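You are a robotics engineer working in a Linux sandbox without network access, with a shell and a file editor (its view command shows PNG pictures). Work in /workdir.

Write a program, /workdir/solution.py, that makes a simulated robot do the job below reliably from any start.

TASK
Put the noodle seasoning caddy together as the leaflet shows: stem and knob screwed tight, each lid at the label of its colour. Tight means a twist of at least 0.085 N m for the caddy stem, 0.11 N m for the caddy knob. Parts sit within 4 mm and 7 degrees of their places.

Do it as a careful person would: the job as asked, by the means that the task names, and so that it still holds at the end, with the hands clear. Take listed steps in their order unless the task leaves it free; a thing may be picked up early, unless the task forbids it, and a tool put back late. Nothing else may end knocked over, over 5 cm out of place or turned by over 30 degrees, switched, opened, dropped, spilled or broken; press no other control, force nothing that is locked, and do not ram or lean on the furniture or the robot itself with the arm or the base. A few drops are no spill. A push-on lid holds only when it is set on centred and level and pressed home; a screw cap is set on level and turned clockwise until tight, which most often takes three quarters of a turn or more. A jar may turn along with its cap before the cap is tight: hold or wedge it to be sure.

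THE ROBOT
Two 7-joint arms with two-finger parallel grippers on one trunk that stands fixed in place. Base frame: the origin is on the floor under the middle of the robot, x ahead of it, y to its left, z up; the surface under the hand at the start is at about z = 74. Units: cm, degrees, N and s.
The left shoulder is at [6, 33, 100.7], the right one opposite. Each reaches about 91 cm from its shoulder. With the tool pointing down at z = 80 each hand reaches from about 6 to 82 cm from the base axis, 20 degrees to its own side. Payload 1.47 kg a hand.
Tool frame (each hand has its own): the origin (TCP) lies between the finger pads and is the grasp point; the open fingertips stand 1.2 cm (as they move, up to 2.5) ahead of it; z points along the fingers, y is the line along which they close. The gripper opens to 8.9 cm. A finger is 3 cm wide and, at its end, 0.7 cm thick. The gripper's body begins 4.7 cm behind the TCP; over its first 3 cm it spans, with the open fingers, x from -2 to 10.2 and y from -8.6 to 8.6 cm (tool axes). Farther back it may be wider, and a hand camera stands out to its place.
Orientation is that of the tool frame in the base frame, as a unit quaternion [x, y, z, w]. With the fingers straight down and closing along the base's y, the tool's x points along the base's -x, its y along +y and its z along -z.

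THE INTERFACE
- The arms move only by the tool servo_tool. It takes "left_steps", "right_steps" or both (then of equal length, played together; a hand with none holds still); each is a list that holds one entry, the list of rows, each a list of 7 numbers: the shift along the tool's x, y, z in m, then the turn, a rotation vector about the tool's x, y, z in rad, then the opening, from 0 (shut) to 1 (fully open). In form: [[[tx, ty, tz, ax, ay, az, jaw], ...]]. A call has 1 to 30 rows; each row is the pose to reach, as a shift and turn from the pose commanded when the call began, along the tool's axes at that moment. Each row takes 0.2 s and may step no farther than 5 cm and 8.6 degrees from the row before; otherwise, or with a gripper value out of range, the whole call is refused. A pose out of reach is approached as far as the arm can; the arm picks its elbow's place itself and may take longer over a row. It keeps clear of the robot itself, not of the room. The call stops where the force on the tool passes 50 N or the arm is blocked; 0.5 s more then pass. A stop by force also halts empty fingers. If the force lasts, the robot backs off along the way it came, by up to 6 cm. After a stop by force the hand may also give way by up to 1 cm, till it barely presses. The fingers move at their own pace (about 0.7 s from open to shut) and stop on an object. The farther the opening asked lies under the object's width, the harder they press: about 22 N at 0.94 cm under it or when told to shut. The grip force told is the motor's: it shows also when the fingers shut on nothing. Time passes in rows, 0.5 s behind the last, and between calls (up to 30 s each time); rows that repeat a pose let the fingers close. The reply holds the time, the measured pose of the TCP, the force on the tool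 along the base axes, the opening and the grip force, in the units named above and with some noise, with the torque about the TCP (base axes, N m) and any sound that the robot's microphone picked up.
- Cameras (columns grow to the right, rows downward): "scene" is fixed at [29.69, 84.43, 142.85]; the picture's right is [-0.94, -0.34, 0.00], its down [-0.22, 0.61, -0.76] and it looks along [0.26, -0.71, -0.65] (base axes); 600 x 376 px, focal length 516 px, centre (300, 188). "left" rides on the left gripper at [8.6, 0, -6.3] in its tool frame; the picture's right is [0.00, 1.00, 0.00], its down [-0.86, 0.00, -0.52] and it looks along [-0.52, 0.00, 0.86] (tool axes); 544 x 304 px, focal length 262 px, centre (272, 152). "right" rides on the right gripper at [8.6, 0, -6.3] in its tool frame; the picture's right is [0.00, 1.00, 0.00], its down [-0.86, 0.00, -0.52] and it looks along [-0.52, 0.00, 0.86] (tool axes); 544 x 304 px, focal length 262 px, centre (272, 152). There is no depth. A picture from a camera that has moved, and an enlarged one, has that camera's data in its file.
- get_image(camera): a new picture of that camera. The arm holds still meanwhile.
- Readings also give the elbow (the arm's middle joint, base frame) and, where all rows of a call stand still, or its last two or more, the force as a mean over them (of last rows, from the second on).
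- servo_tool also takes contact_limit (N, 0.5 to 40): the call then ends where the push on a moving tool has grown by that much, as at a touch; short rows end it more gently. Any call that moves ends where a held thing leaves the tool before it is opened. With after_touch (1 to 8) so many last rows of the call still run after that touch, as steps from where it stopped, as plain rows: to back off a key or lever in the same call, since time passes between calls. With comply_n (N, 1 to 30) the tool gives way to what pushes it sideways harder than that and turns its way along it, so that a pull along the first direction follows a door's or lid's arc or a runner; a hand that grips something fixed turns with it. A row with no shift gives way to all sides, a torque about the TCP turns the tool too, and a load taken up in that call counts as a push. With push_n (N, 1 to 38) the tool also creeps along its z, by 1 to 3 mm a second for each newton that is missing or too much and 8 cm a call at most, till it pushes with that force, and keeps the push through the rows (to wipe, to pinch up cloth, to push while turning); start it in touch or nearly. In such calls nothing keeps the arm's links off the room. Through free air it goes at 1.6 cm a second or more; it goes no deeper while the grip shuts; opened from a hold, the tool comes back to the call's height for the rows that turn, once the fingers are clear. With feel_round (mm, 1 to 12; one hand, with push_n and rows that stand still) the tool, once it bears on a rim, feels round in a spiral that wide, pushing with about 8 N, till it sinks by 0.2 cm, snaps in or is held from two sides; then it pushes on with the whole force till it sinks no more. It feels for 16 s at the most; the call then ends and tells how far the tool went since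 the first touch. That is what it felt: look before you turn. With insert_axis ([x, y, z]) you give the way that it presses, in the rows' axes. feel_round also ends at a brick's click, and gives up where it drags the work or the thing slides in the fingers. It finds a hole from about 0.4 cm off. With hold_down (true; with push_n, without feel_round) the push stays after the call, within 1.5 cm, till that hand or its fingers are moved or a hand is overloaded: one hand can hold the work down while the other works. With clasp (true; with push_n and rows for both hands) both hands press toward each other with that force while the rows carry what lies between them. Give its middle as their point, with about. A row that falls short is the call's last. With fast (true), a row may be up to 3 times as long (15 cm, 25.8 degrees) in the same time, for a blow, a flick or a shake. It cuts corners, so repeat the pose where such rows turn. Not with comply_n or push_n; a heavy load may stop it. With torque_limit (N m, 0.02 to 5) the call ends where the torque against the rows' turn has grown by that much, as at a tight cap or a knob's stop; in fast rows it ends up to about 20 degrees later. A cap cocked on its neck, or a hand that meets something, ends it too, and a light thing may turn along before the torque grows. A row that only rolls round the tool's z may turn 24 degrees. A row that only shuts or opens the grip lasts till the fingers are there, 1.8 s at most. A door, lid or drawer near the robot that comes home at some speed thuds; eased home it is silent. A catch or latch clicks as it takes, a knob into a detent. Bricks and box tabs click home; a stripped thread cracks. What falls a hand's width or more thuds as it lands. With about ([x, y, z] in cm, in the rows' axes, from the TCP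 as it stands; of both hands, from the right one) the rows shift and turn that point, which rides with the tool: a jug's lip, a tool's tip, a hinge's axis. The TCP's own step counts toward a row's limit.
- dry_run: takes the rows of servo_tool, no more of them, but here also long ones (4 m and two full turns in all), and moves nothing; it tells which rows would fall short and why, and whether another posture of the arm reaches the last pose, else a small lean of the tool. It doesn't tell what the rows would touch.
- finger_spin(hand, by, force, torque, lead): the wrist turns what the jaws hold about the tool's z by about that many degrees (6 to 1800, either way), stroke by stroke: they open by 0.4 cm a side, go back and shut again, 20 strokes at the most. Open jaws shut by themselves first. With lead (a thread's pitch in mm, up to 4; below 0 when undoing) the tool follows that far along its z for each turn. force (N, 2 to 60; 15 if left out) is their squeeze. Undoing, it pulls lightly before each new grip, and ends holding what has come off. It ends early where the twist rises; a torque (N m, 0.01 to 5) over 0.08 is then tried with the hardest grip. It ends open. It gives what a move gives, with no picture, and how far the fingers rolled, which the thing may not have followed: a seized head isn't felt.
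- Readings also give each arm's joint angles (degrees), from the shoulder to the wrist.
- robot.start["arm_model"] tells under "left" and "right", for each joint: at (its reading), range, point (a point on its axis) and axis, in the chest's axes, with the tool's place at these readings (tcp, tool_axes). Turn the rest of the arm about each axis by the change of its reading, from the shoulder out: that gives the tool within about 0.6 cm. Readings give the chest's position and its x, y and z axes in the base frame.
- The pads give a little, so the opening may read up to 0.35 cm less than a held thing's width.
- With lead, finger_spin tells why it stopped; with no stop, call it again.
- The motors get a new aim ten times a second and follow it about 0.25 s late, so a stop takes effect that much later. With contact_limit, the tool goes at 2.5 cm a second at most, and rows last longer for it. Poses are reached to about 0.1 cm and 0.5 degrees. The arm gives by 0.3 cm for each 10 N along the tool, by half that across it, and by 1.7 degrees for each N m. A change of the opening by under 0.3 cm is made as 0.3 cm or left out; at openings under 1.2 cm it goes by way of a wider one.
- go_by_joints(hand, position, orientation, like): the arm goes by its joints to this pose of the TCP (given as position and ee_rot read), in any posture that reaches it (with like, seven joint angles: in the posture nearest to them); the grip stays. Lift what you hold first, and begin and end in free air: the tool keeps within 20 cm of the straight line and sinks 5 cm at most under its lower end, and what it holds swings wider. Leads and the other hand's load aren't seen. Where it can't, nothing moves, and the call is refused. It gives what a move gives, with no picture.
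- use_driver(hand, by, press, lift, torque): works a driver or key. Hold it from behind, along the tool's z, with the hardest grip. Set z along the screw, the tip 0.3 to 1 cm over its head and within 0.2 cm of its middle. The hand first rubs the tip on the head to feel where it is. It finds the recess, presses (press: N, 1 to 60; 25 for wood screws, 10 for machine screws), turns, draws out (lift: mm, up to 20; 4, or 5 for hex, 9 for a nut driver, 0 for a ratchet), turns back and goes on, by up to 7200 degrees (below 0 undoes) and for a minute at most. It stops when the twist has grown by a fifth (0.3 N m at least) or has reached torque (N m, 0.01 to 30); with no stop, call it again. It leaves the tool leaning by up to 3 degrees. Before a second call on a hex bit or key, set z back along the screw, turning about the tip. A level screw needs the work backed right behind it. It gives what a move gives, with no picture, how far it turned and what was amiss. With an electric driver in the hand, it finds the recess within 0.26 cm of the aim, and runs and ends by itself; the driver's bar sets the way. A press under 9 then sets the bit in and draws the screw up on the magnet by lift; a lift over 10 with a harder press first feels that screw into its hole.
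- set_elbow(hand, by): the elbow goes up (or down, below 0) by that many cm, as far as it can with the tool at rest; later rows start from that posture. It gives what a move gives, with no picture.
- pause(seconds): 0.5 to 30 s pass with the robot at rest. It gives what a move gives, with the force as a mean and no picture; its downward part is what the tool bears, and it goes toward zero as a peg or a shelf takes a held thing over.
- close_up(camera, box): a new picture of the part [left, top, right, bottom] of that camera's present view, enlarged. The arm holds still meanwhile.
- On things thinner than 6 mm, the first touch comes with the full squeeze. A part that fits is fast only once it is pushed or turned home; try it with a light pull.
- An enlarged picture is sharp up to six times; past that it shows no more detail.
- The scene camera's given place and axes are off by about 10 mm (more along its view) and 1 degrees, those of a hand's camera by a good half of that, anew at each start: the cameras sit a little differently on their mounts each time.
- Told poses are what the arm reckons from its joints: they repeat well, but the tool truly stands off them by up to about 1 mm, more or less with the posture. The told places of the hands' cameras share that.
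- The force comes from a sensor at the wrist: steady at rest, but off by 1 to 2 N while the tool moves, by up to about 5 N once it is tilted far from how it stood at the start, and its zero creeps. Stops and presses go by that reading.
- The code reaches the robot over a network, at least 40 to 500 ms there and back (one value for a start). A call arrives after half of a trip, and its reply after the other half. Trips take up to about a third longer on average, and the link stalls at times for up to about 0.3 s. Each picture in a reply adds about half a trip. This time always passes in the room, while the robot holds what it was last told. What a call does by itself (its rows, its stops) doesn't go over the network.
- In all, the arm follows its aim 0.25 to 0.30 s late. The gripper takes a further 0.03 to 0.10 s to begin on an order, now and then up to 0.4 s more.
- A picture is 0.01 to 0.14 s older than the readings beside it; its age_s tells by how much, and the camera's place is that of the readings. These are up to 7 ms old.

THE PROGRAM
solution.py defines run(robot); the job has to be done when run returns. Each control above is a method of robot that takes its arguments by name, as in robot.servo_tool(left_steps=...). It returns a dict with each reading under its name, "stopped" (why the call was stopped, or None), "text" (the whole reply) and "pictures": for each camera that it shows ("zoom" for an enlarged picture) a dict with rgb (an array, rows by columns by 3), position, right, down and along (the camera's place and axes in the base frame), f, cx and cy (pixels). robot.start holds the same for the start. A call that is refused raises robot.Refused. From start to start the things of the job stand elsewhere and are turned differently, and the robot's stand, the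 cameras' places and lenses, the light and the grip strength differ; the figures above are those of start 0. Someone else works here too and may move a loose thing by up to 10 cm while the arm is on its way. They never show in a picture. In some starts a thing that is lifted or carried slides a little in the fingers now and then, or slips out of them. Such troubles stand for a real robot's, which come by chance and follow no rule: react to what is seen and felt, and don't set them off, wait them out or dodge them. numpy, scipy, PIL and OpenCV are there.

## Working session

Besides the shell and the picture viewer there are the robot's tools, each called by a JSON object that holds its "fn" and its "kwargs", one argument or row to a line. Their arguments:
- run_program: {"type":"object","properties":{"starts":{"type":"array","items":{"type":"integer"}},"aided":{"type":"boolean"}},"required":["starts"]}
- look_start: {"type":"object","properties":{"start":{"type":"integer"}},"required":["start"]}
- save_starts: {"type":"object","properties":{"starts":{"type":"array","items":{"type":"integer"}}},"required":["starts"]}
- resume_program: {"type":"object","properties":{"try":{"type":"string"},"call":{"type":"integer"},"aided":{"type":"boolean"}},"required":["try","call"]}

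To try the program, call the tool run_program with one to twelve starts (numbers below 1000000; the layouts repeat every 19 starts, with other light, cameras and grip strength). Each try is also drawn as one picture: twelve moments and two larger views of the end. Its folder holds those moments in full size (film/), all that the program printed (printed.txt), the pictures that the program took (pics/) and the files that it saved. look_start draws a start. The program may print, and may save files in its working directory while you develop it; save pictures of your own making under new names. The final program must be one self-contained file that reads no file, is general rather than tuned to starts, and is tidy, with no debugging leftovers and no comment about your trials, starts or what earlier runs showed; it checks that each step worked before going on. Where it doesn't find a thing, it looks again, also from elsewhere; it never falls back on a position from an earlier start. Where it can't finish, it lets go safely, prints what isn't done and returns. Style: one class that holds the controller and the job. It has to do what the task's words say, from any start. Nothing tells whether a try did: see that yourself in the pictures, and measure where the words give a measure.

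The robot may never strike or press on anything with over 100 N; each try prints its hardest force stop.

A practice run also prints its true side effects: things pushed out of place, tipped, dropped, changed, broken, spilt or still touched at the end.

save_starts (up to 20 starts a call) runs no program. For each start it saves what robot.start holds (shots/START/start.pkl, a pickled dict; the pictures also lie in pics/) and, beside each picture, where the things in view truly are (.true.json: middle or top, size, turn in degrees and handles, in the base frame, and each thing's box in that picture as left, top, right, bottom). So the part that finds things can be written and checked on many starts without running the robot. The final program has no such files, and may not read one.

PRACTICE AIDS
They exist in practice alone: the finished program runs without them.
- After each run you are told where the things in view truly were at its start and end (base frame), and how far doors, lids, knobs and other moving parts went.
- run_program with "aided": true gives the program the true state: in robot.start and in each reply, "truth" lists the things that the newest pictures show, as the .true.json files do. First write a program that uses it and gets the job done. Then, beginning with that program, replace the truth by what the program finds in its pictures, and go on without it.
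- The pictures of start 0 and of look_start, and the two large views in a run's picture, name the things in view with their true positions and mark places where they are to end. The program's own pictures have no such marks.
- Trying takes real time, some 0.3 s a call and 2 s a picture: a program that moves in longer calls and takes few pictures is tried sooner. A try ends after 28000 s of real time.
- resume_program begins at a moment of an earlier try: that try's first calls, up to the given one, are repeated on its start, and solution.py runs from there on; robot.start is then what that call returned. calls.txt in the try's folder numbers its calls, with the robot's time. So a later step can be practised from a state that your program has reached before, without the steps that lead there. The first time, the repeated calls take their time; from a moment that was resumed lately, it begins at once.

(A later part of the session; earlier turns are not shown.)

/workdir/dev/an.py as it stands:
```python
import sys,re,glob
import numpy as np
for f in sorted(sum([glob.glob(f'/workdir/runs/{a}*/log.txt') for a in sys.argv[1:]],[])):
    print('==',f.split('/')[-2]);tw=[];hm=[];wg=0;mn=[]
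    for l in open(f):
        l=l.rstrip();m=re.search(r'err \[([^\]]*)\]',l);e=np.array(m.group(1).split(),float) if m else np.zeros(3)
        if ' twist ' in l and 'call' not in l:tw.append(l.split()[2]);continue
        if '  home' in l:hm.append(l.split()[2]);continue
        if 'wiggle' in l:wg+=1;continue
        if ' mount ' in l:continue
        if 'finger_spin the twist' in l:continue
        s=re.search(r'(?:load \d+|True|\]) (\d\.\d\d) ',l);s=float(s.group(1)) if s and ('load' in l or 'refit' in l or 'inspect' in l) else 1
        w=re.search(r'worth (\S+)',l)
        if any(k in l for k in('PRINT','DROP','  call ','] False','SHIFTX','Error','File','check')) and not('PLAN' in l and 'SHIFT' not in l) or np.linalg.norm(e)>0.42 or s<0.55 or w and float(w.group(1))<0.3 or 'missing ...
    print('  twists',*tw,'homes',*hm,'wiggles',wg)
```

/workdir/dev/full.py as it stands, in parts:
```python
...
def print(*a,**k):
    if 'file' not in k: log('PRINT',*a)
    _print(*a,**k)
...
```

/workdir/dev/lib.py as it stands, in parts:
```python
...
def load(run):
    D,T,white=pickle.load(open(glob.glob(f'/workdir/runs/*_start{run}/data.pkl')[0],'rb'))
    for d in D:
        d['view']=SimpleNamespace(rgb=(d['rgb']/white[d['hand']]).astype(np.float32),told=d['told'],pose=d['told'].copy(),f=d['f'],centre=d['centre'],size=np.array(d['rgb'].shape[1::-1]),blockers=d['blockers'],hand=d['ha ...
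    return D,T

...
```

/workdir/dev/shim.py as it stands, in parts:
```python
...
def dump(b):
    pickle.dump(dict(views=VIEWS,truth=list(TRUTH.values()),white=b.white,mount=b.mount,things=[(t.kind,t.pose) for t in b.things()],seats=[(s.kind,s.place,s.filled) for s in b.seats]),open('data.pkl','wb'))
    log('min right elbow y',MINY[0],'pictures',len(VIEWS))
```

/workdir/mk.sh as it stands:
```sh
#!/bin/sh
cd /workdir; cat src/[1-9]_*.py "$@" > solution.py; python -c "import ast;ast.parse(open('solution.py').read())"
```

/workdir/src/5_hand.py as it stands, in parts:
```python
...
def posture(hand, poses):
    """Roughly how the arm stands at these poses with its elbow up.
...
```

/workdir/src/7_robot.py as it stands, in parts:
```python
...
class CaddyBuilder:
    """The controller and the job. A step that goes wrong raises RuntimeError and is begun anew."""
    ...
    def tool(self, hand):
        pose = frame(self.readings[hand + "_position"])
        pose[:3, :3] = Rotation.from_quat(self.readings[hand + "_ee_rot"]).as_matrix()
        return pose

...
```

{"fn": "run_program", "kwargs": {
  "starts": [17,14,5,16,18,3],
  "aided": true
}}

```text
start 17: the program ran to its end; ended at 1793 s after 762 calls; force stops 0; side effects: none; picture: runs/019_start17/film.png
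truly, at the start (base frame, cm): caddy tray middle [58.1, 27.9, 75.5], turned -92.0 degrees; seasoning pot middle [76.7, 34.0, 77.4], turned 2.0 degrees; red pot lid middle [55.6, -2.1, 74.8], turned -14.0 degrees; seasoning pot middle [42.2, 59.8, 77.4], turned 90.0 degrees; yellow pot lid middle [47.7, 9.6, 74.8], turned -58.0 degrees; stopper spoon middle [71.4, 23.3, 74.9], turned -149.0 degrees; seasoning pot middle [63.3, 62.5, 77.4], turned 172.0 degrees; blue pot lid middle [51.8, -16.8, 74.8], turned 167.0 degrees; stopper spoon middle [78.3, -2.6, 74.9], turned 64.0 degrees; seasoning pot middle [74.3, 44.0, 77.4], turned 66.0 degrees; green pot lid middle [62.4, 8.9, 74.8], turned -82.0 degrees; stopper spoon middle [73.4, 18.5, 74.9], turned -61.0 degrees; caddy stem middle [70.0, 10.7, 80.3], turned -112.0 degrees; caddy knob middle [66.4, 43.7, 75.7], turned 96.0 degrees; spoon block middle [69.5, -5.5, 77.9], turned -90.0 degrees
truly, at the end (base frame, cm): caddy tray middle [57.8, 27.6, 75.5], turned -99.0 degrees; seasoning pot middle [52.9, 24.0, 79.0], turned 123.0 degrees; red pot lid middle [54.4, 32.4, 82.5], turned 10.0 degrees; stopper spoon middle [54.4, 32.4, 80.8], turned -8.0 degrees; seasoning pot middle [54.4, 32.5, 79.0], turned -15.0 degrees; yellow pot lid middle [53.0, 24.0, 82.5], turned -136.0 degrees; stopper spoon middle [61.5, 22.6, 80.8], turned -151.0 degrees; seasoning pot middle [62.8, 31.1, 79.0], turned -137.0 degrees; blue pot lid middle [62.8, 31.1, 82.5], turned -121.0 degrees; stopper spoon middle [53.0, 24.1, 80.8], turned 165.0 degrees; seasoning pot middle [61.4, 22.6, 79.0], turned -84.0 degrees; green pot lid middle [61.5, 22.6, 82.5], turned -122.0 degrees; stopper spoon middle [62.8, 31.0, 80.8], turned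 -9.0 degrees; caddy stem middle [57.8, 27.6, 81.9], turned -6.0 degrees; caddy knob middle [57.8, 27.6, 88.9], turned 179.0 degrees
Setback: the pot has left the fingers
Setback: the pot has left the fingers
Setback: the red has left the fingers
Setback: the fingers missed the spoon
The caddy is put together.

start 14: the program ran to its end; ended at 1457 s after 609 calls; force stops 0; side effects: none; picture: runs/019_start14/film.png
truly, at the start (base frame, cm): caddy tray middle [53.6, 9.5, 75.5], turned 110.0 degrees; seasoning pot middle [33.9, 4.7, 77.4], turned -16.0 degrees; red pot lid middle [49.2, -17.8, 74.8], turned 70.0 degrees; stopper spoon middle [33.1, -24.8, 74.9], turned 143.0 degrees; seasoning pot middle [44.0, 28.8, 77.4], turned 84.0 degrees; yellow pot lid middle [31.7, -4.6, 74.8], turned 146.0 degrees; stopper spoon middle [68.0, -32.7, 74.9], turned -171.0 degrees; seasoning pot middle [66.4, 43.0, 77.4], turned -100.0 degrees; blue pot lid middle [30.9, -14.7, 74.8], turned 120.0 degrees; stopper spoon middle [69.1, -24.9, 74.9], turned 12.0 degrees; seasoning pot middle [42.4, 38.0, 77.4], turned -129.0 degrees; green pot lid middle [49.7, -7.3, 74.8], turned 76.0 degrees; stopper spoon middle [53.0, -31.5, 74.9], turned -168.0 degrees; caddy stem middle [60.1, -6.9, 80.3], turned -79.0 degrees; caddy knob middle [63.5, 32.5, 75.7], turned -8.0 degrees; spoon block middle [59.5, -20.5, 77.9], turned -90.0 degrees
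truly, at the end (base frame, cm): caddy tray middle [53.3, 9.5, 75.5], turned 106.0 degrees; seasoning pot middle [58.7, 6.5, 79.0], turned -111.0 degrees; red pot lid middle [58.7, 6.4, 82.5], turned -163.0 degrees; stopper spoon middle [58.7, 6.4, 80.8], turned -54.0 degrees; seasoning pot middle [50.4, 4.1, 79.0], turned -18.0 degrees; yellow pot lid middle [56.3, 14.8, 82.5], turned -98.0 degrees; stopper spoon middle [56.3, 14.8, 80.8], turned -70.0 degrees; seasoning pot middle [48.1, 12.4, 79.0], turned -4.0 degrees; blue pot lid middle [50.4, 4.0, 82.5], turned 55.0 degrees; stopper spoon middle [50.4, 4.0, 80.8], turned -127.0 degrees; seasoning pot middle [56.3, 14.8, 79.0], turned -83.0 degrees; green pot lid middle [48.0, 12.5, 82.5], turned 91.0 degrees; stopper spoon middle [48.0, 12.6, 80.8], turned 38.0 degrees; caddy stem middle [53.3, 9.5, 81.9], turned 37.0 degrees; caddy knob middle [53.3, 9.5, 88.9], turned 60.0 degrees
Setback: the fingers missed the spoon
The caddy is put together.

start 5: the program ran to its end; ended at 1180 s after 631 calls; force stops 0; side effects: none; picture: runs/019_start5/film.png
truly, at the start (base frame, cm): caddy tray middle [35.6, 26.9, 75.5], turned -75.0 degrees; seasoning pot middle [38.2, 47.1, 77.4], turned 55.0 degrees; red pot lid middle [40.0, -2.3, 74.8], turned -103.0 degrees; stopper spoon middle [61.2, 3.2, 74.9], turned 176.0 degrees; seasoning pot middle [45.1, 59.7, 77.4], turned -153.0 degrees; yellow pot lid middle [27.2, 5.5, 74.8], turned 108.0 degrees; stopper spoon middle [51.8, 17.6, 74.9], turned -67.0 degrees; seasoning pot middle [67.4, 51.6, 77.4], turned -164.0 degrees; blue pot lid middle [34.0, -12.1, 74.8], turned -172.0 degrees; stopper spoon middle [59.7, -20.4, 74.9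], turned 154.0 degrees; seasoning pot middle [53.0, 25.2, 77.4], turned -179.0 degrees; green pot lid middle [45.8, 6.9, 74.8], turned -101.0 degrees; stopper spoon middle [49.8, -21.1, 74.9], turned 150.0 degrees; caddy stem middle [59.6, 19.7, 80.3], turned -102.0 degrees; caddy knob middle [54.0, 41.5, 75.7], turned -162.0 degrees; spoon block middle [54.5, -5.5, 77.9], turned -90.0 degrees
truly, at the end (base frame, cm): caddy tray middle [35.6, 26.9, 75.5], turned -75.0 degrees; seasoning pot middle [38.2, 47.1, 77.4], turned 55.0 degrees; red pot lid middle [40.0, -2.3, 74.8], turned -103.0 degrees; stopper spoon middle [61.2, 3.2, 74.9], turned 176.0 degrees; seasoning pot middle [45.1, 59.7, 77.4], turned -153.0 degrees; yellow pot lid middle [27.2, 5.5, 74.8], turned 108.0 degrees; stopper spoon middle [51.8, 17.6, 74.9], turned -67.0 degrees; seasoning pot middle [67.4, 51.6, 77.4], turned -164.0 degrees; blue pot lid middle [34.0, -12.1, 74.8], turned -172.0 degrees; stopper spoon middle [59.7, -20.4, 74.9], turned 154.0 degrees; seasoning pot middle [53.0, 25.2, 77.4], turned -179.0 degrees; green pot lid middle [45.8, 6.9, 74.8], turned -101.0 degrees; stopper spoon middle [49.8, -21.1, 74.9], turned 150.0 degrees; caddy stem middle [59.6, 19.7, 80.3], turned -102.0 degrees; caddy knob middle [54.0, 41.5, 75.7], turned -162.0 degrees
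Setback: the right hand has no free way
Setback: the right hand has no free way
Setback: the right hand has no free way
Setback: the right hand has no free way
Setback: the right hand has no free way
Setback: the right hand has no free way
Setback: the right hand has no free way
Setback: the right hand has no free way
Setback: the right hand has no free way
Setback: the right hand has no free way
Setback: the right hand has no free way
Setback: the right hand has no free way
Setback: the right hand has no free way
Setback: the right hand has no free way
Setback: the right hand has no free way
Setback: the right hand has no free way
Not done: stem, knob, pot, pot, pot, pot, red lid, yellow lid, green lid, blue lid, spoon, spoon, spoon, spoon

start 16: the program ran to its end; ended at 1133 s after 628 calls; force stops 0; side effects: none; picture: runs/019_start16/film.png
truly, at the start (base frame, cm): caddy tray middle [41.1, 22.1, 75.5], turned 176.0 degrees; seasoning pot middle [57.3, 23.7, 77.4], turned -136.0 degrees; red pot lid middle [43.0, -3.8, 74.8], turned -9.0 degrees; stopper spoon middle [58.0, 8.3, 74.9], turned 82.0 degrees; seasoning pot middle [52.9, 42.3, 77.4], turned 7.0 degrees; yellow pot lid middle [38.1, 4.7, 74.8], turned -74.0 degrees; stopper spoon middle [27.2, 0.6, 74.9], turned -176.0 degrees; seasoning pot middle [35.5, 40.0, 77.4], turned -128.0 degrees; blue pot lid middle [43.1, -16.3, 74.8], turned 45.0 degrees; stopper spoon middle [59.8, -12.0, 74.9], turned -7.0 degrees; seasoning pot middle [29.5, 49.5, 77.4], turned -171.0 degrees; green pot lid middle [47.5, 5.2, 74.8], turned 104.0 degrees; stopper spoon middle [53.2, -4.8, 74.9], turned -94.0 degrees; caddy stem middle [54.5, 3.9, 80.3], turned -95.0 degrees; caddy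 knob middle [57.7, 31.2, 75.7], turned -89.0 degrees; spoon block middle [52.5, -15.6, 77.9], turned -88.0 degrees
truly, at the end (base frame, cm): caddy tray middle [41.1, 22.1, 75.5], turned 176.0 degrees; seasoning pot middle [57.3, 23.7, 77.4], turned -136.0 degrees; red pot lid middle [43.0, -3.8, 74.8], turned -9.0 degrees; stopper spoon middle [58.0, 8.3, 74.9], turned 82.0 degrees; seasoning pot middle [52.9, 42.3, 77.4], turned 7.0 degrees; yellow pot lid middle [38.1, 4.7, 74.8], turned -74.0 degrees; stopper spoon middle [27.2, 0.6, 74.9], turned -176.0 degrees; seasoning pot middle [35.5, 40.0, 77.4], turned -128.0 degrees; blue pot lid middle [43.1, -16.3, 74.8], turned 45.0 degrees; stopper spoon middle [59.8, -12.0, 74.9], turned -7.0 degrees; seasoning pot middle [29.5, 49.5, 77.4], turned -171.0 degrees; green pot lid middle [47.5, 5.2, 74.8], turned 104.0 degrees; stopper spoon middle [53.2, -4.8, 74.9], turned -94.0 degrees; caddy stem middle [54.5, 3.9, 80.3], turned -95.0 degrees; caddy knob middle [57.7, 31.2, 75.7], turned -89.0 degrees; spoon block middle [52.5, -15.6, 77.9], turned -88.0 degrees
Setback: the right hand has no free way
Setback: the right hand has no free way
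Setback: the right hand has no free way
Setback: the right hand has no free way
Setback: the right hand has no free way
Setback: the right hand has no free way
Setback: the right hand has no free way
Setback: the right hand has no free way
Setback: the right hand has no free way
Setback: the right hand has no free way
Setback: the right hand has no free way
Setback: the right hand has no free way
Setback: the right hand has no free way
Setback: the right hand has no free way
Setback: the right hand has no free way
Setback: the right hand has no free way
Not done: stem, knob, pot, pot, pot, pot, red lid, yellow lid, green lid, blue lid, spoon, spoon, spoon, spoon

start 18: the program ran to its end; ended at 1406 s after 595 calls; force stops 0; side effects: none; picture: runs/019_start18/film.png
truly, at the start (base frame, cm): caddy tray middle [50.4, 14.0, 75.5], turned -91.0 degrees; seasoning pot middle [51.2, 46.4, 77.4], turned -179.0 degrees; red pot lid middle [48.4, -19.3, 74.8], turned 30.0 degrees; stopper spoon middle [37.2, -13.9, 74.9], turned -58.0 degrees; seasoning pot middle [46.4, 30.5, 77.4], turned 25.0 degrees; yellow pot lid middle [39.1, -2.0, 74.8], turned 155.0 degrees; seasoning pot middle [59.0, 34.6, 77.4], turned 35.0 degrees; blue pot lid middle [38.1, -23.9, 74.8], turned 28.0 degrees; stopper spoon middle [67.9, 0.4, 74.9], turned -154.0 degrees; seasoning pot middle [69.5, 36.8, 77.4], turned 80.0 degrees; green pot lid middle [49.4, -6.3, 74.8], turned 163.0 degrees; stopper spoon middle [60.0, -35.4, 74.9], turned 95.0 degrees; caddy stem middle [55.6, -13.5, 80.3], turned -109.0 degrees; caddy knob middle [69.5, 27.3, 75.7], turned -72.0 degrees; spoon block middle [64.5, -20.5, 77.9], turned -90.0 degrees; leaflet middle [87.9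, 4.6, 87.3], turned -80.0 degrees
truly, at the end (base frame, cm): caddy tray middle [50.6, 14.1, 75.5], turned -94.0 degrees; seasoning pot middle [54.6, 9.4, 79.0], turned 146.0 degrees; red pot lid middle [46.8, 18.8, 82.5], turned 136.0 degrees; stopper spoon middle [55.4, 18.2, 80.8], turned -48.0 degrees; seasoning pot middle [55.3, 18.1, 79.0], turned 71.0 degrees; yellow pot lid middle [46.0, 10.3, 82.5], turned 70.0 degrees; stopper spoon middle [46.9, 18.8, 80.8], turned -35.0 degrees; seasoning pot middle [46.0, 10.2, 79.0], turned -79.0 degrees; blue pot lid middle [55.3, 18.1, 82.5], turned 64.0 degrees; stopper spoon middle [54.7, 9.3, 80.8], turned -178.0 degrees; seasoning pot middle [46.7, 18.8, 79.0], turned 165.0 degrees; green pot lid middle [54.6, 9.4, 82.5], turned 169.0 degrees; stopper spoon middle [46.0, 10.3, 80.8], turned 179.0 degrees; caddy stem middle [50.6, 14.1, 81.9], turned 29.0 degrees; caddy knob middle [50.6, 14.1, 88.9], turned 63.0 degrees
Setback: the fingers missed the pot
The caddy is put together.

start 3: the program ran to its end; ended at 1288 s after 570 calls; force stops 0; side effects: none; picture: runs/019_start3/film.png
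truly, at the start (base frame, cm): caddy tray middle [48.1, 20.3, 75.5], turned -88.0 degrees; seasoning pot middle [40.9, 43.9, 77.4], turned -177.0 degrees; red pot lid middle [45.2, -5.5, 74.8], turned -81.0 degrees; stopper spoon middle [62.8, -7.7, 74.9], turned 63.0 degrees; seasoning pot middle [33.5, 58.8, 77.4], turned -7.0 degrees; yellow pot lid middle [38.5, 6.1, 74.8], turned -89.0 degrees; stopper spoon middle [43.8, -16.6, 74.9], turned 154.0 degrees; seasoning pot middle [30.7, 20.1, 77.4], turned 128.0 degrees; blue pot lid middle [34.4, -6.6, 74.8], turned 173.0 degrees; stopper spoon middle [61.7, 11.0, 74.9], turned -43.0 degrees; seasoning pot middle [53.0, 44.0, 77.4], turned 156.0 degrees; green pot lid middle [51.8, 5.8, 74.8], turned -86.0 degrees; stopper spoon middle [47.7, -9.6, 75.6], turned 14.0 degrees; caddy stem middle [59.5, 5.1, 80.3], turned -88.0 degrees; caddy knob middle [56.6, 34.8, 75.7], turned 151.0 degrees; spoon block middle [56.6, -19.1, 77.9], turned -92.0 degrees
truly, at the end (base frame, cm): caddy tray middle [48.0, 20.4, 75.5], turned -92.0 degrees; seasoning pot middle [43.9, 24.9, 79.0], turned -108.0 degrees; red pot lid middle [43.9, 25.0, 82.5], turned 6.0 degrees; stopper spoon middle [43.9, 25.0, 80.8], turned -12.0 degrees; seasoning pot middle [52.5, 24.5, 79.0], turned -9.0 degrees; yellow pot lid middle [43.6, 16.3, 82.5], turned -161.0 degrees; stopper spoon middle [43.7, 16.2, 80.8], turned -142.0 degrees; seasoning pot middle [52.2, 15.9, 79.0], turned 135.0 degrees; blue pot lid middle [52.6, 24.5, 82.5], turned -98.0 degrees; stopper spoon middle [52.6, 24.5, 80.8], turned -89.0 degrees; seasoning pot middle [43.5, 16.2, 79.0], turned 14.0 degrees; green pot lid middle [52.2, 16.0, 82.5], turned -179.0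 degrees; stopper spoon middle [52.2, 16.0, 80.8], turned -78.0 degrees; caddy stem middle [48.0, 20.4, 81.9], turned 29.0 degrees; caddy knob middle [48.0, 20.4, 88.9], turned -174.0 degrees
Setback: the fingers missed the pot
The caddy is put together.
```

```bash
cd /workdir && python dev/an.py 019 | cut -c1-200 | grep -v "no free way" | head -120; head -20 runs/019_start5/log.txt; head -20 runs/019_start16/log.txt; grep -h "min right" runs/019*/log.txt
```

```text
== 019_start14
  [548] PRINT detour [array([ 27.98, -34.03, 109.97, -0.11, -0.11, 0. ]), array([ 27.98, -34.03, 109.97, -0.11, -0.11, 0. ]), array([40.22, -7.03, 99.55, 24.94, -8.41, -9.9
  [1197] call servo_tool None ['the left forearm leant on something, up to 32 N']
  [1199] call servo_tool None ['the left forearm leant on something, up to 32 N']
  [1200] call servo_tool None ['the left forearm leant on something, up to 29 N']
  [1200] PRINT Setback: the fingers missed the spoon
  [1203] call servo_tool None ['the left forearm leant on something, up to 29 N']
  [1456] PRINT The caddy is put together.
  twists 0.13 0.17 homes -0.08 -0.12 -0.13 -0.18 wiggles 0
== 019_start16
  [1133] PRINT Not done: stem, knob, pot, pot, pot, pot, red lid, yellow lid, green lid, blue lid, spoon, spoon, spoon, spoon
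  twists homes wiggles 0
== 019_start17
  [582] DROP pot after 5.9s from [42.35 59.94 74. ] at [42.31 59.97 92.55] open 0.0 stopped in row 24 (left hand): the held thing left the tool; the commanded pose is now t
  [582] PRINT Setback: the pot has left the fingers
  [637] PRINT feels_open False
  [725] load 58 0.52 d [-0.18 -0.09 0.24] tilt 0.0 w 5.28 err [-0.21 0.32 0.41]
  [752] refit pot [61] True 0.50 [53.13 51.46 80.81] err [0.34 0.36 0.01]
  [765] DROP pot after 4.1s from [53.13 51.46 80.81] at [54.92 52.99 83.89] open 0.0 stopped in row 8 (left hand): the held thing left the tool; the commanded pose is now t
  [765] PRINT Setback: the pot has left the fingers
  [824] PRINT feels_open False
  [832] refit pot [73] True 0.50 [56.61 48.42 80.8 ] err [-0.19 -0.78 -0. ]
  [849] load 74 0.55 d [0.2 0.07 0.03] tilt 0.0 w 5.32 err [ 0. 0.25 -0.71]
  [899] load 79 0.86 d [ 1.22 -0.01 1.16] tilt 16.8 w 5.32 err [0.01 0.52 0.08]
  [932] PRINT feels_open True
  [1129] DROP red after 4.5s from [55.64 -2.1 74. ] at [55.63 -2.12 87.42] open 0.0 stopped in row 17 (left hand): the held thing left the tool; the commanded pose is now t
  [1129] PRINT Setback: the red has left the fingers
  [1428] PLAN spoon lyin [76.66 -7.29] right SHIFT [60. 6.] worth 0.25 w 2.5 open 4.3 z 77.4 yaw -1 lean [ 2. 16.] call 577
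  [1554] PLAN spoon lyin [80.55 -3.74] right SHIFT [60. 3.] worth 0.17 w 2.8 open 4.6 z 77.7 yaw 53 lean [14. 31.] call 640
  [1581] PRINT Setback: the fingers missed the spoon
  [1626] PLAN spoon lyin [80.89 -2.83] right SHIFT [60. 3.] worth 0.13 w 2.8 open 4.6 z 77.6 yaw 53 lean [15. 30.] call 680
  [1793] PRINT The caddy is put together.
  twists 0.17 0.24 homes -0.17 -0.15 -0.13 -0.14 wiggles 1
== 019_start18
  [548] PRINT Setback: the fingers missed the pot
  [606] PRINT feels_open True
  [1050] load 91 0.88 d [ 0.38 -0.01 -0.33] tilt 7.0 w 2.48 err [-0.06 -0.26 0.59]
  [1406] PRINT The caddy is put together.
  twists 0.15 0.17 homes -0.12 -0.13 -0.14 -0.13 wiggles 0
== 019_start3
  [70] PRINT detour [array([ 28.07, -33.92, 110.01, -0.11, 0.11, -0.11]), array([ 28.07, -33.92, 110.01, -0.11, 0.11, -0.11]), array([ 41.67, -11.91, 104.22, 17.54, 9.05, 6
  [153] PLAN spoon lyin [ 48.11 -12.1 ] left SHIFT [33. 39.] worth 0.23 w 2.8 open 4.6 z 77.9 yaw -169 lean [ 4. 14.] call 77
  [241] load 38 0.65 d [-0.31 0.04 0.44] tilt 0.0 w 1.55 err [ 0.07 -0.23 -0.41]
  [595] PRINT Setback: the fingers missed the pot
  [646] PRINT feels_open True
  [800] load 71 0.58 d [-0.31 0.04 0.46] tilt 0.0 w 5.37 err [-0.02 -0.24 -0.4 ]
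  [1172] load 106 0.91 d [ 0.09 0.08 -0.26] tilt 4.5 w 2.48 err [0.17 0.04 0.45]
  [1288] PRINT The caddy is put together.
  twists 0.15 0.26 homes -0.16 -0.14 -0.16 -0.14 wiggles 1
== 019_start5
  [1180] PRINT Not done: stem, knob, pot, pot, pot, pot, red lid, yellow lid, green lid, blue lid, spoon, spoon, spoon, spoon
  twists homes wiggles 0
[33]   tray [0, 7] True 0.66 (array([35.91, 27.12]), np.float64(105.6), array([0.31, 0.22, 0.  ]))
[33] recognise [0, 7] missing [] tray(36,27) leaflet(65,21) block(55,-5) red(40,-2) yellow(27,6) green(46,7) blue(34,-12) pot(67,52) pot(53,25) pot(45,60) pot(38,47) knob(54,41) spoon(50,17) spoon(61,-18) spoon(61,6) spoon(51,-19) stem(60,20)
[70] mount left [-0.86 -0.3  -0.14] [-0.46  1.02 -0.75]
[80] PRINT Setback: the right hand has no free way
[109]   tray [15, 22] True 0.58 (array([35.97, 27.11]), np.float64(105.2), array([0.37, 0.21, 0.  ]))
[109] recognise [15, 22] missing [] tray(36,27) leaflet(65,21) block(55,-5) red(40,-2) yellow(27,6) green(46,7) blue(34,-12) pot(67,52) pot(53,25) pot(45,60) pot(38,47) knob(54,41) spoon(50,17) spoon(62,6) spoon(51,-19) spoon(61,-18) stem(60,20)
[145] mount left [-0.63 -0.3  -0.16] [-0.45  0.5   0.17]
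[154] PRINT Setback: the right hand has no free way
[181]   tray [30, 37] True 0.62 (array([35.8 , 27.18]), np.float64(105.5), array([0.2 , 0.28, 0.  ]))
[181] recognise [30, 37] missing [] tray(36,27) leaflet(65,21) block(55,-5) red(40,-2) yellow(27,6) green(46,7) blue(34,-12) pot(67,52) pot(53,25) pot(45,60) pot(38,47) knob(54,42) spoon(61,6) spoon(61,-18) spoon(50,17) spoon(51,-19) stem(60,20)
[218] mount left [-0.67 -0.38 -0.17] [-0.61  0.58  0.12]
[227] PRINT Setback: the right hand has no free way
[255]   tray [45, 52] True 0.62 (array([35.87, 27.19]), np.float64(105.3), array([0.27, 0.29, 0.  ]))
[255] recognise [45, 52] missing [] tray(36,27) leaflet(65,21) block(55,-5) red(40,-2) yellow(27,6) green(46,7) blue(34,-12) pot(67,52) pot(53,25) pot(45,60) pot(38,47) knob(54,42) spoon(61,-18) spoon(50,17) spoon(61,6) spoon(51,-19) stem(60,20)
[291] mount left [-0.72 -0.36 -0.16] [-0.56  0.69 -0.14]
[300] PRINT Setback: the right hand has no free way
[326]   tray [60, 67] True 0.64 (array([35.9 , 27.18]), np.float64(105.4), array([0.3 , 0.28, 0.  ]))
[326] recognise [60, 67] missing [] tray(36,27) leaflet(65,21) block(55,-5) red(40,-2) yellow(27,6) green(46,7) blue(34,-12) pot(67,52) pot(53,25) pot(45,60) pot(38,47) knob(54,42) spoon(51,-19) spoon(61,6) spoon(50,17) spoon(61,-18) stem(60,20)
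[362] mount left [-0.77 -0.39 -0.19] [-0.63  0.8  -0.22]
[370] PRINT Setback: the right hand has no free way
[32]   tray [0, 7] True 0.62 (array([40.89, 21.92]), np.float64(175.5), array([-0.21, -0.18,  0.  ]))
[32] recognise [0, 7] missing [] tray(41,22) leaflet(68,22) block(52,-15) red(43,-4) yellow(38,5) green(47,5) blue(43,-16) pot(53,42) pot(57,23) pot(29,49) pot(35,40) knob(58,31) spoon(27,3) spoon(60,8) spoon(50,-4) spoon(59,-14) stem(54,4)
[66] mount left [-0.24 -0.03  0.23] [ 0.23  0.07 -1.  ]
[75] PRINT Setback: the right hand has no free way
[100]   tray [15, 22] True 0.69 (array([41.14, 22.  ]), np.float64(176.0), array([ 0.04, -0.1 ,  0.  ]))
[100] recognise [15, 22] missing [] tray(41,22) leaflet(68,22) block(52,-15) red(43,-4) yellow(38,5) green(48,5) blue(43,-16) pot(53,42) pot(57,24) pot(35,40) pot(29,49) knob(58,31) spoon(60,8) spoon(27,3) spoon(51,-4) spoon(59,-14) stem(54,4)
[136] mount left [-0.29 -0.03  0.18] [ 0.16  0.15 -1.09]
[145] PRINT Setback: the right hand has no free way
[170]   tray [30, 37] True 0.70 (array([41.1 , 21.96]), np.float64(176.0), array([ 0.  , -0.14,  0.  ]))
[170] recognise [30, 37] missing [] tray(41,22) leaflet(68,23) block(52,-15) red(43,-4) yellow(38,5) green(48,5) blue(43,-16) pot(53,42) pot(57,24) pot(35,40) pot(29,49) knob(58,31) spoon(27,3) spoon(60,8) spoon(51,-4) spoon(59,-14) stem(54,4)
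[204] mount left [-0.25  0.07  0.14] [ 0.3   0.07 -0.94]
[213] PRINT Setback: the right hand has no free way
[238]   tray [45, 52] True 0.69 (array([41.07, 22.  ]), np.float64(175.9), array([-0.03, -0.1 ,  0.  ]))
[238] recognise [45, 52] missing [] tray(41,22) leaflet(68,22) block(52,-15) red(43,-4) yellow(38,5) green(47,5) blue(43,-16) pot(53,42) pot(57,24) pot(29,49) pot(35,40) knob(58,31) spoon(27,3) spoon(60,8) spoon(51,-4) spoon(59,-14) stem(54,4)
[273] mount left [-0.19 -0.    0.15] [ 0.21 -0.06 -0.73]
[282] PRINT Setback: the right hand has no free way
[308]   tray [60, 67] True 0.70 (array([41.09, 22.02]), np.float64(176.0), array([-0.01, -0.08,  0.  ]))
[308] recognise [60, 67] missing [] tray(41,22) leaflet(68,23) block(52,-15) red(43,-4) yellow(38,5) green(47,5) blue(43,-16) pot(53,42) pot(57,24) pot(35,40) pot(29,49) knob(58,31) spoon(27,3) spoon(60,8) spoon(59,-14) spoon(51,-4) stem(54,4)
[343] mount left [-0.23 -0.04  0.27] [ 0.23  0.05 -0.92]
[352] PRINT Setback: the right hand has no free way
[1456] min right elbow y -41.01 pictures 129
[1133] min right elbow y -37.21 pictures 240
[1793] min right elbow y -37.21 pictures 173
[1406] min right elbow y -37.21 pictures 127
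[1288] min right elbow y -40.11 pictures 122
[1180] min right elbow y -37.2 pictures 240
```

```bash
cd /workdir && awk -F'[][]' '$2>1100 && $2<1280' runs/019_start14/log.txt | cut -c1-220; awk '$0 ~ /^(4[5-9][0-9]|50[0-9]) /' runs/019_start14/calls.txt | head -5; sed -n '465,485p' runs/019_start14/calls.txt | cut -c1-200
```

```text
[1102]   down False [56.41 14.75 84.36] [1.8, -0.2, -1.1]
[1113]   home -0.12 [1.4, -0.6, -0.4]
[1116] PLAN spoon lyin [ 69.55 -27.46] right SHIFT [ 45. -15.] worth 0.67 w 2.5 open 4.3 z 77.1 yaw -72 lean [-6. 11.] call 434
[1130]   refit spoon [90] True 0.84 [ 69.5  -27.43  75.24] err [-0.08 -0.15 -0.  ]
[1153]   load 91 0.95 d [-0.16  0.07  0.  ] tilt 8.2 w 2.45 err [0.06 0.08 0.21]
[1158]   down True [ 44.96 -14.96  75.54] [0.4, -0.1, -0.2]
[1170]   inspect spoon 93 lying [ 44.86 -15.31  75.24] axis [0.5  0.85 0.14] 0.89 err [-0.07 -0.2  -0.  ]
[1170] PLAN spoon lyin [ 44.86 -15.31] left SEAT [50.19  3.99] worth 0.67 w 2.5 open 4.3 z 77.4 yaw -117 lean [-30. -40.] call 460
[1190]   refit spoon [95] True 0.95 [ 44.95 -15.18  75.24] err [ 0.03 -0.08 -0.  ]
[1197]   call servo_tool None ['the left forearm leant on something, up to 32 N']
[1199]   call servo_tool None ['the left forearm leant on something, up to 32 N']
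[1200]   call servo_tool None ['the left forearm leant on something, up to 29 N']
[1200] PRINT Setback: the fingers missed the spoon
[1203]   call servo_tool None ['the left forearm leant on something, up to 29 N']
[1234]   tray [96, 103] True 0.91 (array([53.27,  9.34]), np.float64(105.9), array([-0.03, -0.16,  0.  ]))
[1234]   seats DDDDDDDDDDD-D-
[1234] recognise [96, 103] missing [] tray(53,9) leaflet(71,14) block(59,-21) spoon(52,-29) spoon(45,-16)
[1248]   inspect spoon 105 lying [ 45.36 -16.51  75.28] axis [ 0.58  0.82 -0.02] 0.84 err [-0.05 -0.11  0.13]
[1248] PLAN spoon lyin [ 45.36 -16.51] left SEAT [50.29  3.99] worth 0.38 w 2.5 open 4.3 z 77.2 yaw -127 lean [-18. -38.] call 503
[1262]   refit spoon [107] True 0.82 [ 45.36 -16.41  75.28] err [-0.06 -0.01  0.13]
[1279]   load 108 0.73 d [ 0.2   0.05 -0.12] tilt 1.7 w 2.47 err [-0.09 -0.21 -0.07]
450 1153.2 s set_elbow
451 1153.4 s close_up
452 1155.1 s servo_tool
453 1158.5 s servo_tool
454 1159.8 s servo_tool
465 1187.2 s servo_tool
466 1188.3 s set_elbow
467 1189.6 s servo_tool
468 1189.8 s get_image
469 1190.1 s close_up
470 1191.6 s servo_tool
471 1192.5 s servo_tool
472 1193.4 s servo_tool
473 1197.3 s servo_tool
474 1198.8 s servo_tool
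475 1200.4 s servo_tool
476 1202.9 s servo_tool
477 1206.3 s go_by_joints
478 1208.4 s servo_tool
479 1210.2 s go_by_joints
480 1211.9 s servo_tool
481 1212.1 s get_image
482 1214.2 s go_by_joints
483 1214.3 s get_image
484 1216.7 s go_by_joints
485 1216.9 s get_image
```

View /workdir/runs/019_start14/film.png

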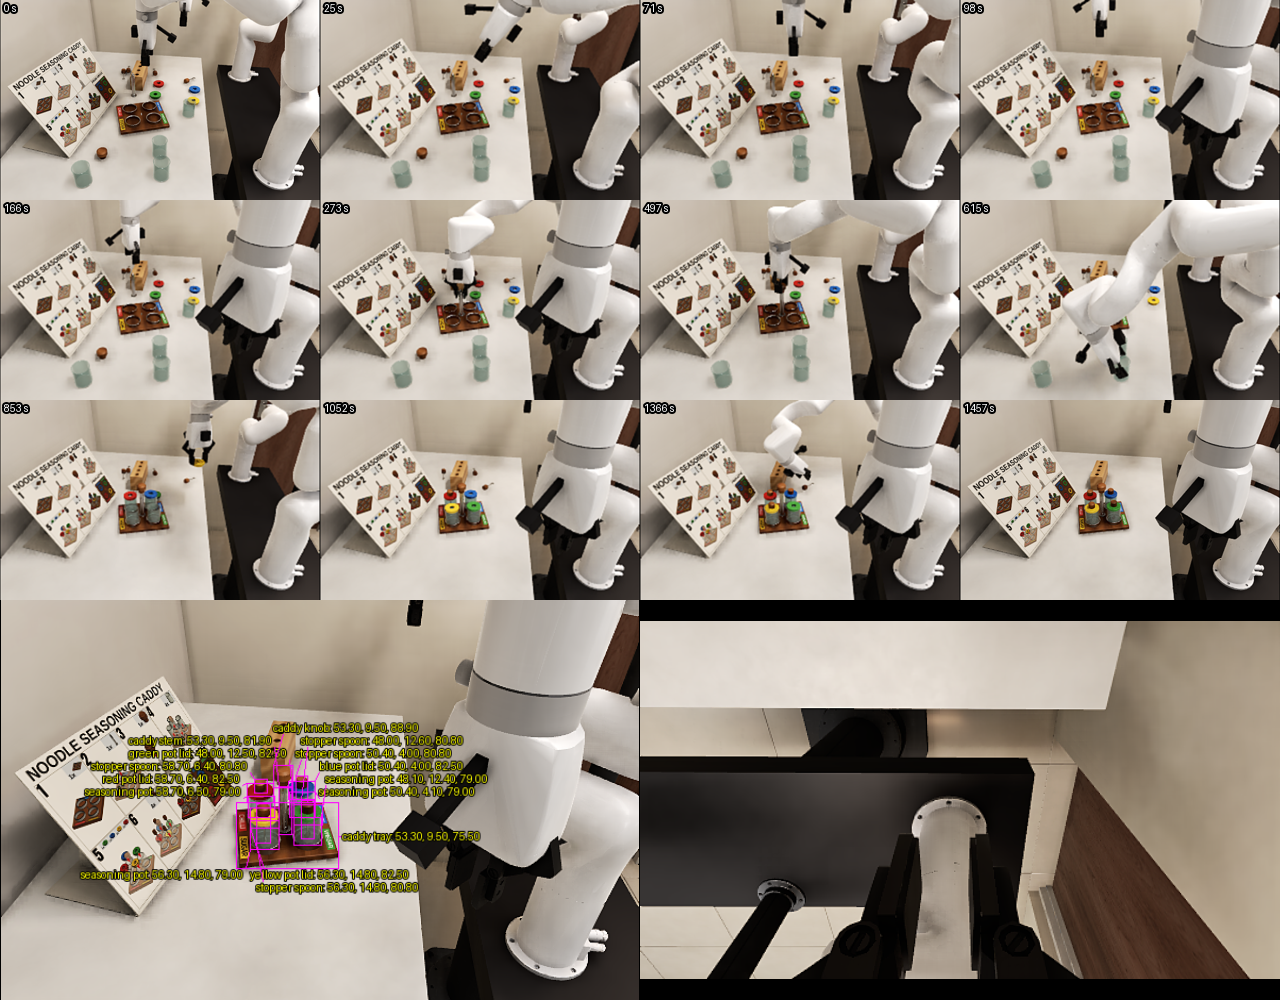

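```bash
cd /workdir && cat dev/e8.py; cat > dev/e9.py <<'E'

def run(robot):
    import pickle
    np.set_printoptions(precision=2,suppress=True,linewidth=200)
    b=CaddyBuilder.__new__(CaddyBuilder);b.robot=robot;b.readings=dict(robot.start);b.load=None
    r=robot.get_image(camera='scene');b.readings.update(r)
    for k,v in b.readings.items():
        if k.startswith('left'):print(k,v)
    arm=posture('left',b.tool('left'));print(arm)
    robot.close_up(camera='scene',box=[100,20,420,220])
    robot.get_image(camera='right')
    pickle.dump({k:v for k,v in b.readings.items() if k!='pictures'},open('r.pkl','wb'))
E
./mk.sh dev/e9.py; python - <<'E'
import pickle,glob
s=pickle.load(open(glob.glob('/workdir/shots/*/start.pkl')[0],'rb'))
print(s['arm_model']['left'])
E
```

```text
def run(robot):
    np.set_printoptions(precision=1,suppress=True,linewidth=200)
    s=robot.start
    b=CaddyBuilder.__new__(CaddyBuilder);b.robot=robot;b.readings=dict(s);b.load=None;b.parked=set();b.jaw={'right':OPEN,'left':2}
    def show():
        t=b.tool('right');a=posture('right',t)
        print(b.readings['clock'],t[:3,3],np.r_[yaw_and_lean(t)[0],yaw_and_lean(t)[1]],'elbow',np.array(b.readings['right_elbow']),np.array(b.readings['right_joint angles']),'roll %.0f bend %.0f'%(a.roll,a.bend),a.joints[1])
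    show()
    if 'arm_model' in s:print([(j['range']) for j in s['arm_model']['right']['joints']] if 'joints' in s['arm_model']['right'] else s['arm_model']['right'])
    print(robot.dry_run(right_steps=[[[*(b.tool('right')[:3,:3].T@UP*k/100),0,0,0,1] for k in (2,4,6,8)]])['text'][:600])
    for k in range(6):
        b.servo('right',[shifted(b.tool('right'),1.0*UP)]);show()
        if b.readings['right_elbow'][1]<-41:break
{'at': [38.96, -17.69, -15.13, 122.96, -4.73, 74.19, -154.14], 'range': [[-175.0, 175.0], [-116.0, 118.0], [-175.0, 175.0], [-3.0, 181.0], [-175.0, 175.0], [-95.0, 178.0], [-175.0, 175.0]], 'point': [[6.0, 33.0, 0.0], [6.0, 33.0, 0.0], [-0.92, 38.6, 27.92], [3.69, 36.63, 29.45], [35.53, 21.94, 27.56], [35.53, 21.94, 27.56], [42.38, 18.63, 17.86]], 'axis': [[0.0, 0.0, -1.0], [0.6287, 0.7776, 0.0], [0.2363, -0.191, -0.9527], [0.4136, 0.907, -0.0793], [-0.8663, 0.4189, 0.2722], [0.4353, 0.9003, 0.0], [-0.0002, 0.0, 1.0]], 'slides': [False, False, False, False, False, False, False], 'tcp': [42.38, 18.63, 2.88], 'tool_axes': [[-1.0, -0.001, -0.0002], [-0.001, 1.0, -0.0001], [0.0002, 0.0, -1.0]]}
```

{"fn": "resume_program", "kwargs": {
  "try": "019_start14",
  "call": 473,
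  "aided": true
}}

```text
start 14: the program ran to its end; ended at 1198 s after 3 calls; force stops 0; side effects: nc knob is still touched; picture: runs/020_start14/film.png
truly, at the start (base frame, cm): caddy tray middle [53.6, 9.5, 75.5], turned 110.0 degrees; seasoning pot middle [33.9, 4.7, 77.4], turned -16.0 degrees; red pot lid middle [49.2, -17.8, 74.8], turned 70.0 degrees; stopper spoon middle [33.1, -24.8, 74.9], turned 143.0 degrees; seasoning pot middle [44.0, 28.8, 77.4], turned 84.0 degrees; yellow pot lid middle [31.7, -4.6, 74.8], turned 146.0 degrees; stopper spoon middle [68.0, -32.7, 74.9], turned -171.0 degrees; seasoning pot middle [66.4, 43.0, 77.4], turned -100.0 degrees; blue pot lid middle [30.9, -14.7, 74.8], turned 120.0 degrees; stopper spoon middle [69.1, -24.9, 74.9], turned 12.0 degrees; seasoning pot middle [42.4, 38.0, 77.4], turned -129.0 degrees; green pot lid middle [49.7, -7.3, 74.8], turned 76.0 degrees; stopper spoon middle [53.0, -31.5, 74.9], turned -168.0 degrees; caddy stem middle [60.1, -6.9, 80.3], turned -79.0 degrees; caddy knob middle [63.5, 32.5, 75.7], turned -8.0 degrees; spoon block middle [59.5, -20.5, 77.9], turned -90.0 degrees
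truly, at the end (base frame, cm): caddy tray middle [53.3, 9.5, 75.5], turned 106.0 degrees; seasoning pot middle [58.7, 6.5, 79.0], turned -111.0 degrees; red pot lid middle [58.7, 6.4, 82.5], turned -163.0 degrees; stopper spoon middle [58.7, 6.4, 80.8], turned -54.0 degrees; seasoning pot middle [50.4, 4.1, 79.0], turned -18.0 degrees; yellow pot lid middle [56.3, 14.8, 82.5], turned -98.0 degrees; stopper spoon middle [56.3, 14.8, 80.8], turned -70.0 degrees; seasoning pot middle [48.1, 12.4, 79.0], turned -4.0 degrees; blue pot lid middle [50.4, 4.1, 82.5], turned 55.0 degrees; stopper spoon middle [43.7, -17.2, 74.9], turned 151.0 degrees; seasoning pot middle [56.3, 14.8, 79.0], turned -83.0 degrees; green pot lid middle [48.1, 12.5, 82.5], turned 91.0 degrees; stopper spoon middle [53.0, -31.5, 74.9], turned -168.0 degrees; caddy stem middle [53.3, 9.5, 81.9], turned 37.0 degrees; caddy knob middle [53.3, 9.4, 88.9], turned 60.0 degrees; spoon block middle [59.5, -20.5, 77.9], turned -90.0 degrees
left_position [46.92, -13.54, 78.46]
left_ee_rot [-0.472, 0.772, -0.159, -0.394]
left_ft_force [1.6, -0.4, -0.7]
left_moment [-0.02, 0.22, -0.2]
left_opening 4.27
left_grasp_force 0.0
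left_joint angles [16.5, 49.8, 22.8, 89.2, 41.2, 55.7, -112.2]
left_elbow [29.9, 23.79, 115.9]
left joints allow a turn about the tool's z of [110.0, -300.0]
namespace(roll=array(-119.57), bend=array(65.09), outward=array([ 0.83, -0.55, -0.  ]), elbow=array([22.32, 22.2 , 97.92]), joints=array([[ 58.25,   1.72,  94.24],
       [ 51.68,   2.78,  97.92],
       [ 45.77,   6.69, 104.98]]))
```

```bash
cd /workdir && ls runs/020_start14/pics; cat > dev/fk.py <<'E'
import pickle,glob,numpy as np
from scipy.spatial.transform import Rotation as R
S=pickle.load(open(glob.glob('/workdir/shots/*/start.pkl')[0],'rb'))
def fk(hand,q):
    m=S['arm_model'][hand];T=np.eye(4);T[2,3]=100.7;P=[];A=[]
    for p,a,at,qq in zip(m['point'],m['axis'],m['at'],q):
        p=np.array(p);a=np.array(a);P.append(T[:3,:3]@p+T[:3,3]);A.append(T[:3,:3]@a)
        M=np.eye(4);M[:3,:3]=R.from_rotvec(a*np.radians(qq-at)).as_matrix();M[:3,3]=p-M[:3,:3]@p;T=T@M
    return np.array(P),np.array(A),T[:3,:3]@m['tcp']+T[:3,3]
if __name__=='__main__':
    np.set_printoptions(precision=2,suppress=True)
    P,A,t=fk('left',[16.5, 49.8, 22.8, 89.2, 41.2, 55.7, -112.2]);print(P,A,t,sep='\n')
    k=np.array([53.3,9.5,90.6])-P[5];print('knob top along j6',k@A[5],'along j5',k@A[4],'third',k@np.cross(A[5],A[4]))
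E
python dev/fk.py
```

```text
521_scene.json
521_scene.png
522_zoom.json
522_zoom.png
523_right.json
523_right.png
[[  6.    33.   100.7 ]
 [  6.    33.   100.7 ]
 [ 27.46  26.65 119.61]
 [ 29.87  23.82 115.92]
 [ 51.61   3.57  97.19]
 [ 51.61   3.57  97.19]
 [ 53.88  -4.22  87.92]]
[[ 0.    0.   -1.  ]
 [ 0.28  0.96  0.  ]
 [-0.73  0.22 -0.65]
 [ 0.5   0.81 -0.3 ]
 [-0.47  0.54  0.7 ]
 [-0.1   0.75 -0.65]
 [ 0.46  0.62  0.64]]
[ 47.   -13.49  78.36]
knob top along j6 8.587127054362927 along j5 -2.154251924036204 third 1.7526380829963732
```

View /workdir/runs/020_start14/pics/522_zoom.png

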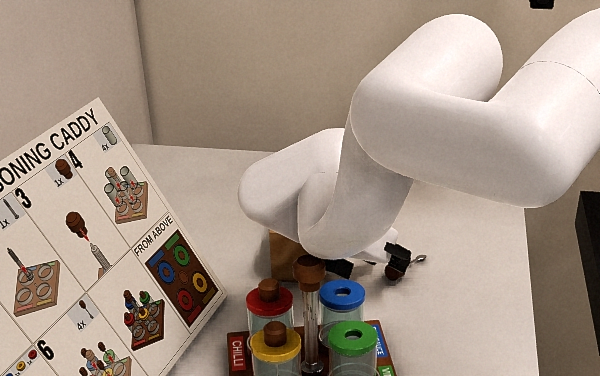

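View /workdir/runs/020_start14/pics/523_right.png

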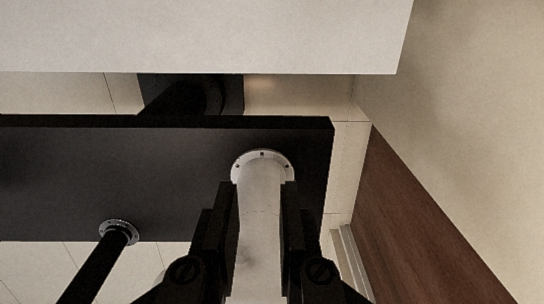

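```bash
cd /workdir && cat dev/t11.py; cat dev/ed.py; ls dev shots | tr '\n' ' '; python - <<'E'
import sys;sys.path.insert(0,'dev')
from fk import *
np.set_printoptions(precision=2,suppress=True)
for h in('left','right'):
    P,A,t=fk(h,S['arm_model'][h]['at']);print(h,A,'forearm',P[4]-P[3],sep='\n')
E
```

```text
import sys;sys.path.insert(0,'dev')
from t7 import *
def from_truth(s,flip=False):
    T={}
    for f in glob.glob(f'shots/{s}/pics/*.true.json')+glob.glob(f'shots/{s}/*.true.json'):
        j=json.load(open(f));j=j if isinstance(j,list) else j.get('things',j)
        for t in j:T[t['name'],tuple(t['centre'])]=t
    out=[]
    for t in sorted(T.values(),key=lambda t:'tray' not in t['name']):
        k=kindof(t['name']);c=np.array(t['centre'])
        if k=='spoon':
            h=t['yaw']-90+180*(flip and t['tilt']==90)
            P=frame(c,(h+180)*UP)@frame(turn=(0,-t['tilt'],0))@frame((0,0,2.45))
            if t['tilt']<91:P[2,3]=75.24
        elif k=='leaflet':P=frame((*c[:2],74),(t['yaw']+90)*UP)@frame((-9.65,0,0))
        else:P=frame((*c[:2],74),t['yaw']*UP)
        out.append((k,P))
    if s==6:out.append(('block',frame((72.5,-20.5,74),90*UP)))
    places=[("stem", TRAY_TOP * UP), ("knob", (TRAY_TOP + STEM_SHOULDER) * UP)]+[('pot',r) for r in RINGS]+[(p,r+6.1*UP) for r,p in zip(RINGS,PAINTS)]+[('spoon',r+7.7*UP) for r in RINGS]
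    have=Counter(k for k,p in out);seats=[]
    for k,p in places:
        if have[k]>0:have[k]-=1;seats.append((k,frame(p),False))
    return dict(things=out,seats=seats)
if __name__=='__main__':
  for s in map(int,sys.argv[1:]):
    d=from_truth(s);t0=time.time();print(s,len(d['things']),*simulate(offline(d),False),round(time.time()-t0),flush=True)
def sub(f,a,b):
    f='/workdir/'+f;s=open(f).read();assert s.count(a)==1,(f,a,s.count(a));open(f,'w').write(s.replace(a,b))
def between(f,a,b,new):
    f='/workdir/'+f;s=open(f).read();assert s.count(a)==1,(f,a,s.count(a));i=s.index(a);j=s.index(b,i+1) if b else len(s);open(f,'w').write(s[:i]+new+s[j:])
dev: an.py base.py cache_014_start0.pkl cache_014_start2.pkl cache_014_start4.pkl cache_014_start7.pkl cache_old1.pkl cache_old12.pkl cache_old16.pkl cache_old17.pkl cache_old3.pkl cache_old5.pkl cache_old6.pkl e1.py e2.py e3.py e4.py e5.py e6.py e7.py e8.py e9.py ed.py fit0.py fk.py full.py gv.py insp.pkl lib.py loads.pkl m0.npy m1.npy mounts.pkl ov.py pm.py prof.py room.py sets sets.py shim.py sv.py sv2.py t1.py t10.py t11.py t12.py t13.py t14.py t15.py t16.py t17.py t18.py t19.py t2.py t20.py t21.py t22.py t23.py t24.py t25.py t26.py t27.py t28.py t29.py t3.py t4.py t5.py t6.py t7.py t8.py t9.py  shots: 0 1 10 11 12 13 14 15 16 17 18 2 3 4 5 6 7 8 9 left
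[[ 0.    0.   -1.  ]
 [ 0.63  0.78  0.  ]
 [ 0.24 -0.19 -0.95]
 [ 0.41  0.91 -0.08]
 [-0.87  0.42  0.27]
 [ 0.44  0.9   0.  ]
 [-0.    0.    1.  ]]
forearm
[ 31.84 -14.69  -1.89]
right
[[ 0.    0.    1.  ]
 [-0.96  0.28  0.  ]
 [-0.04 -0.15  0.99]
 [-0.33  0.94  0.13]
 [ 0.85  0.35 -0.39]
 [-0.38  0.92  0.  ]
 [ 0.    0.   -1.  ]]
forearm
[32.35 12.19 -6.18]
```

View /workdir/start0/pics/000_scene.png

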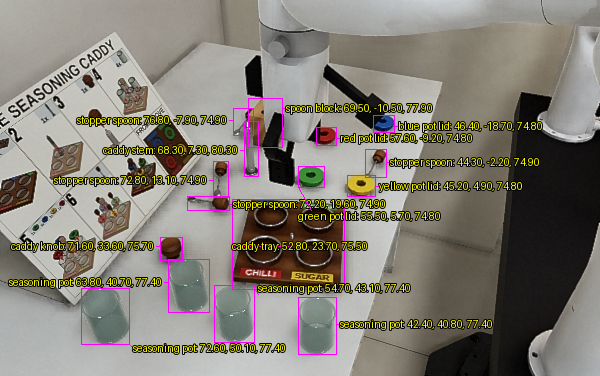

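```bash
cd /workdir && ls runs/019_start14/film runs/019_start5/film; python - <<'E'
from PIL import Image
import glob
fs=sorted(glob.glob('/workdir/runs/019_start5/film/*'))[:12]
ims=[Image.open(f).convert('RGB') for f in fs];print(ims[0].size)
fs2=sorted(glob.glob('/workdir/runs/019_start17/film/*'))
ims=[Image.open(f).convert('RGB') for f in fs2[9:11]+sorted(glob.glob('/workdir/runs/019_start14/film/*'))[9:11]+sorted(glob.glob('/workdir/runs/019_start18/film/*'))[9:11]]
w,h=ims[0].size
M=Image.new('RGB',(2*w,3*h))
for i,m in enumerate(ims):M.paste(m,(i%2*w,i//2*h))
M.save('v/a.png')
E
```

```text
runs/019_start14/film:
00_0s.png
01_25s.png
02_71s.png
03_98s.png
04_166s.png
05_273s.png
06_497s.png
07_615s.png
08_853s.png
09_1052s.png
10_1366s.png
11_1457s.png

runs/019_start5/film:
00_0s.png
01_42s.png
02_78s.png
03_132s.png
04_190s.png
05_269s.png
06_378s.png
07_527s.png
08_702s.png
09_870s.png
10_1029s.png
11_1180s.png
(640, 400)
```

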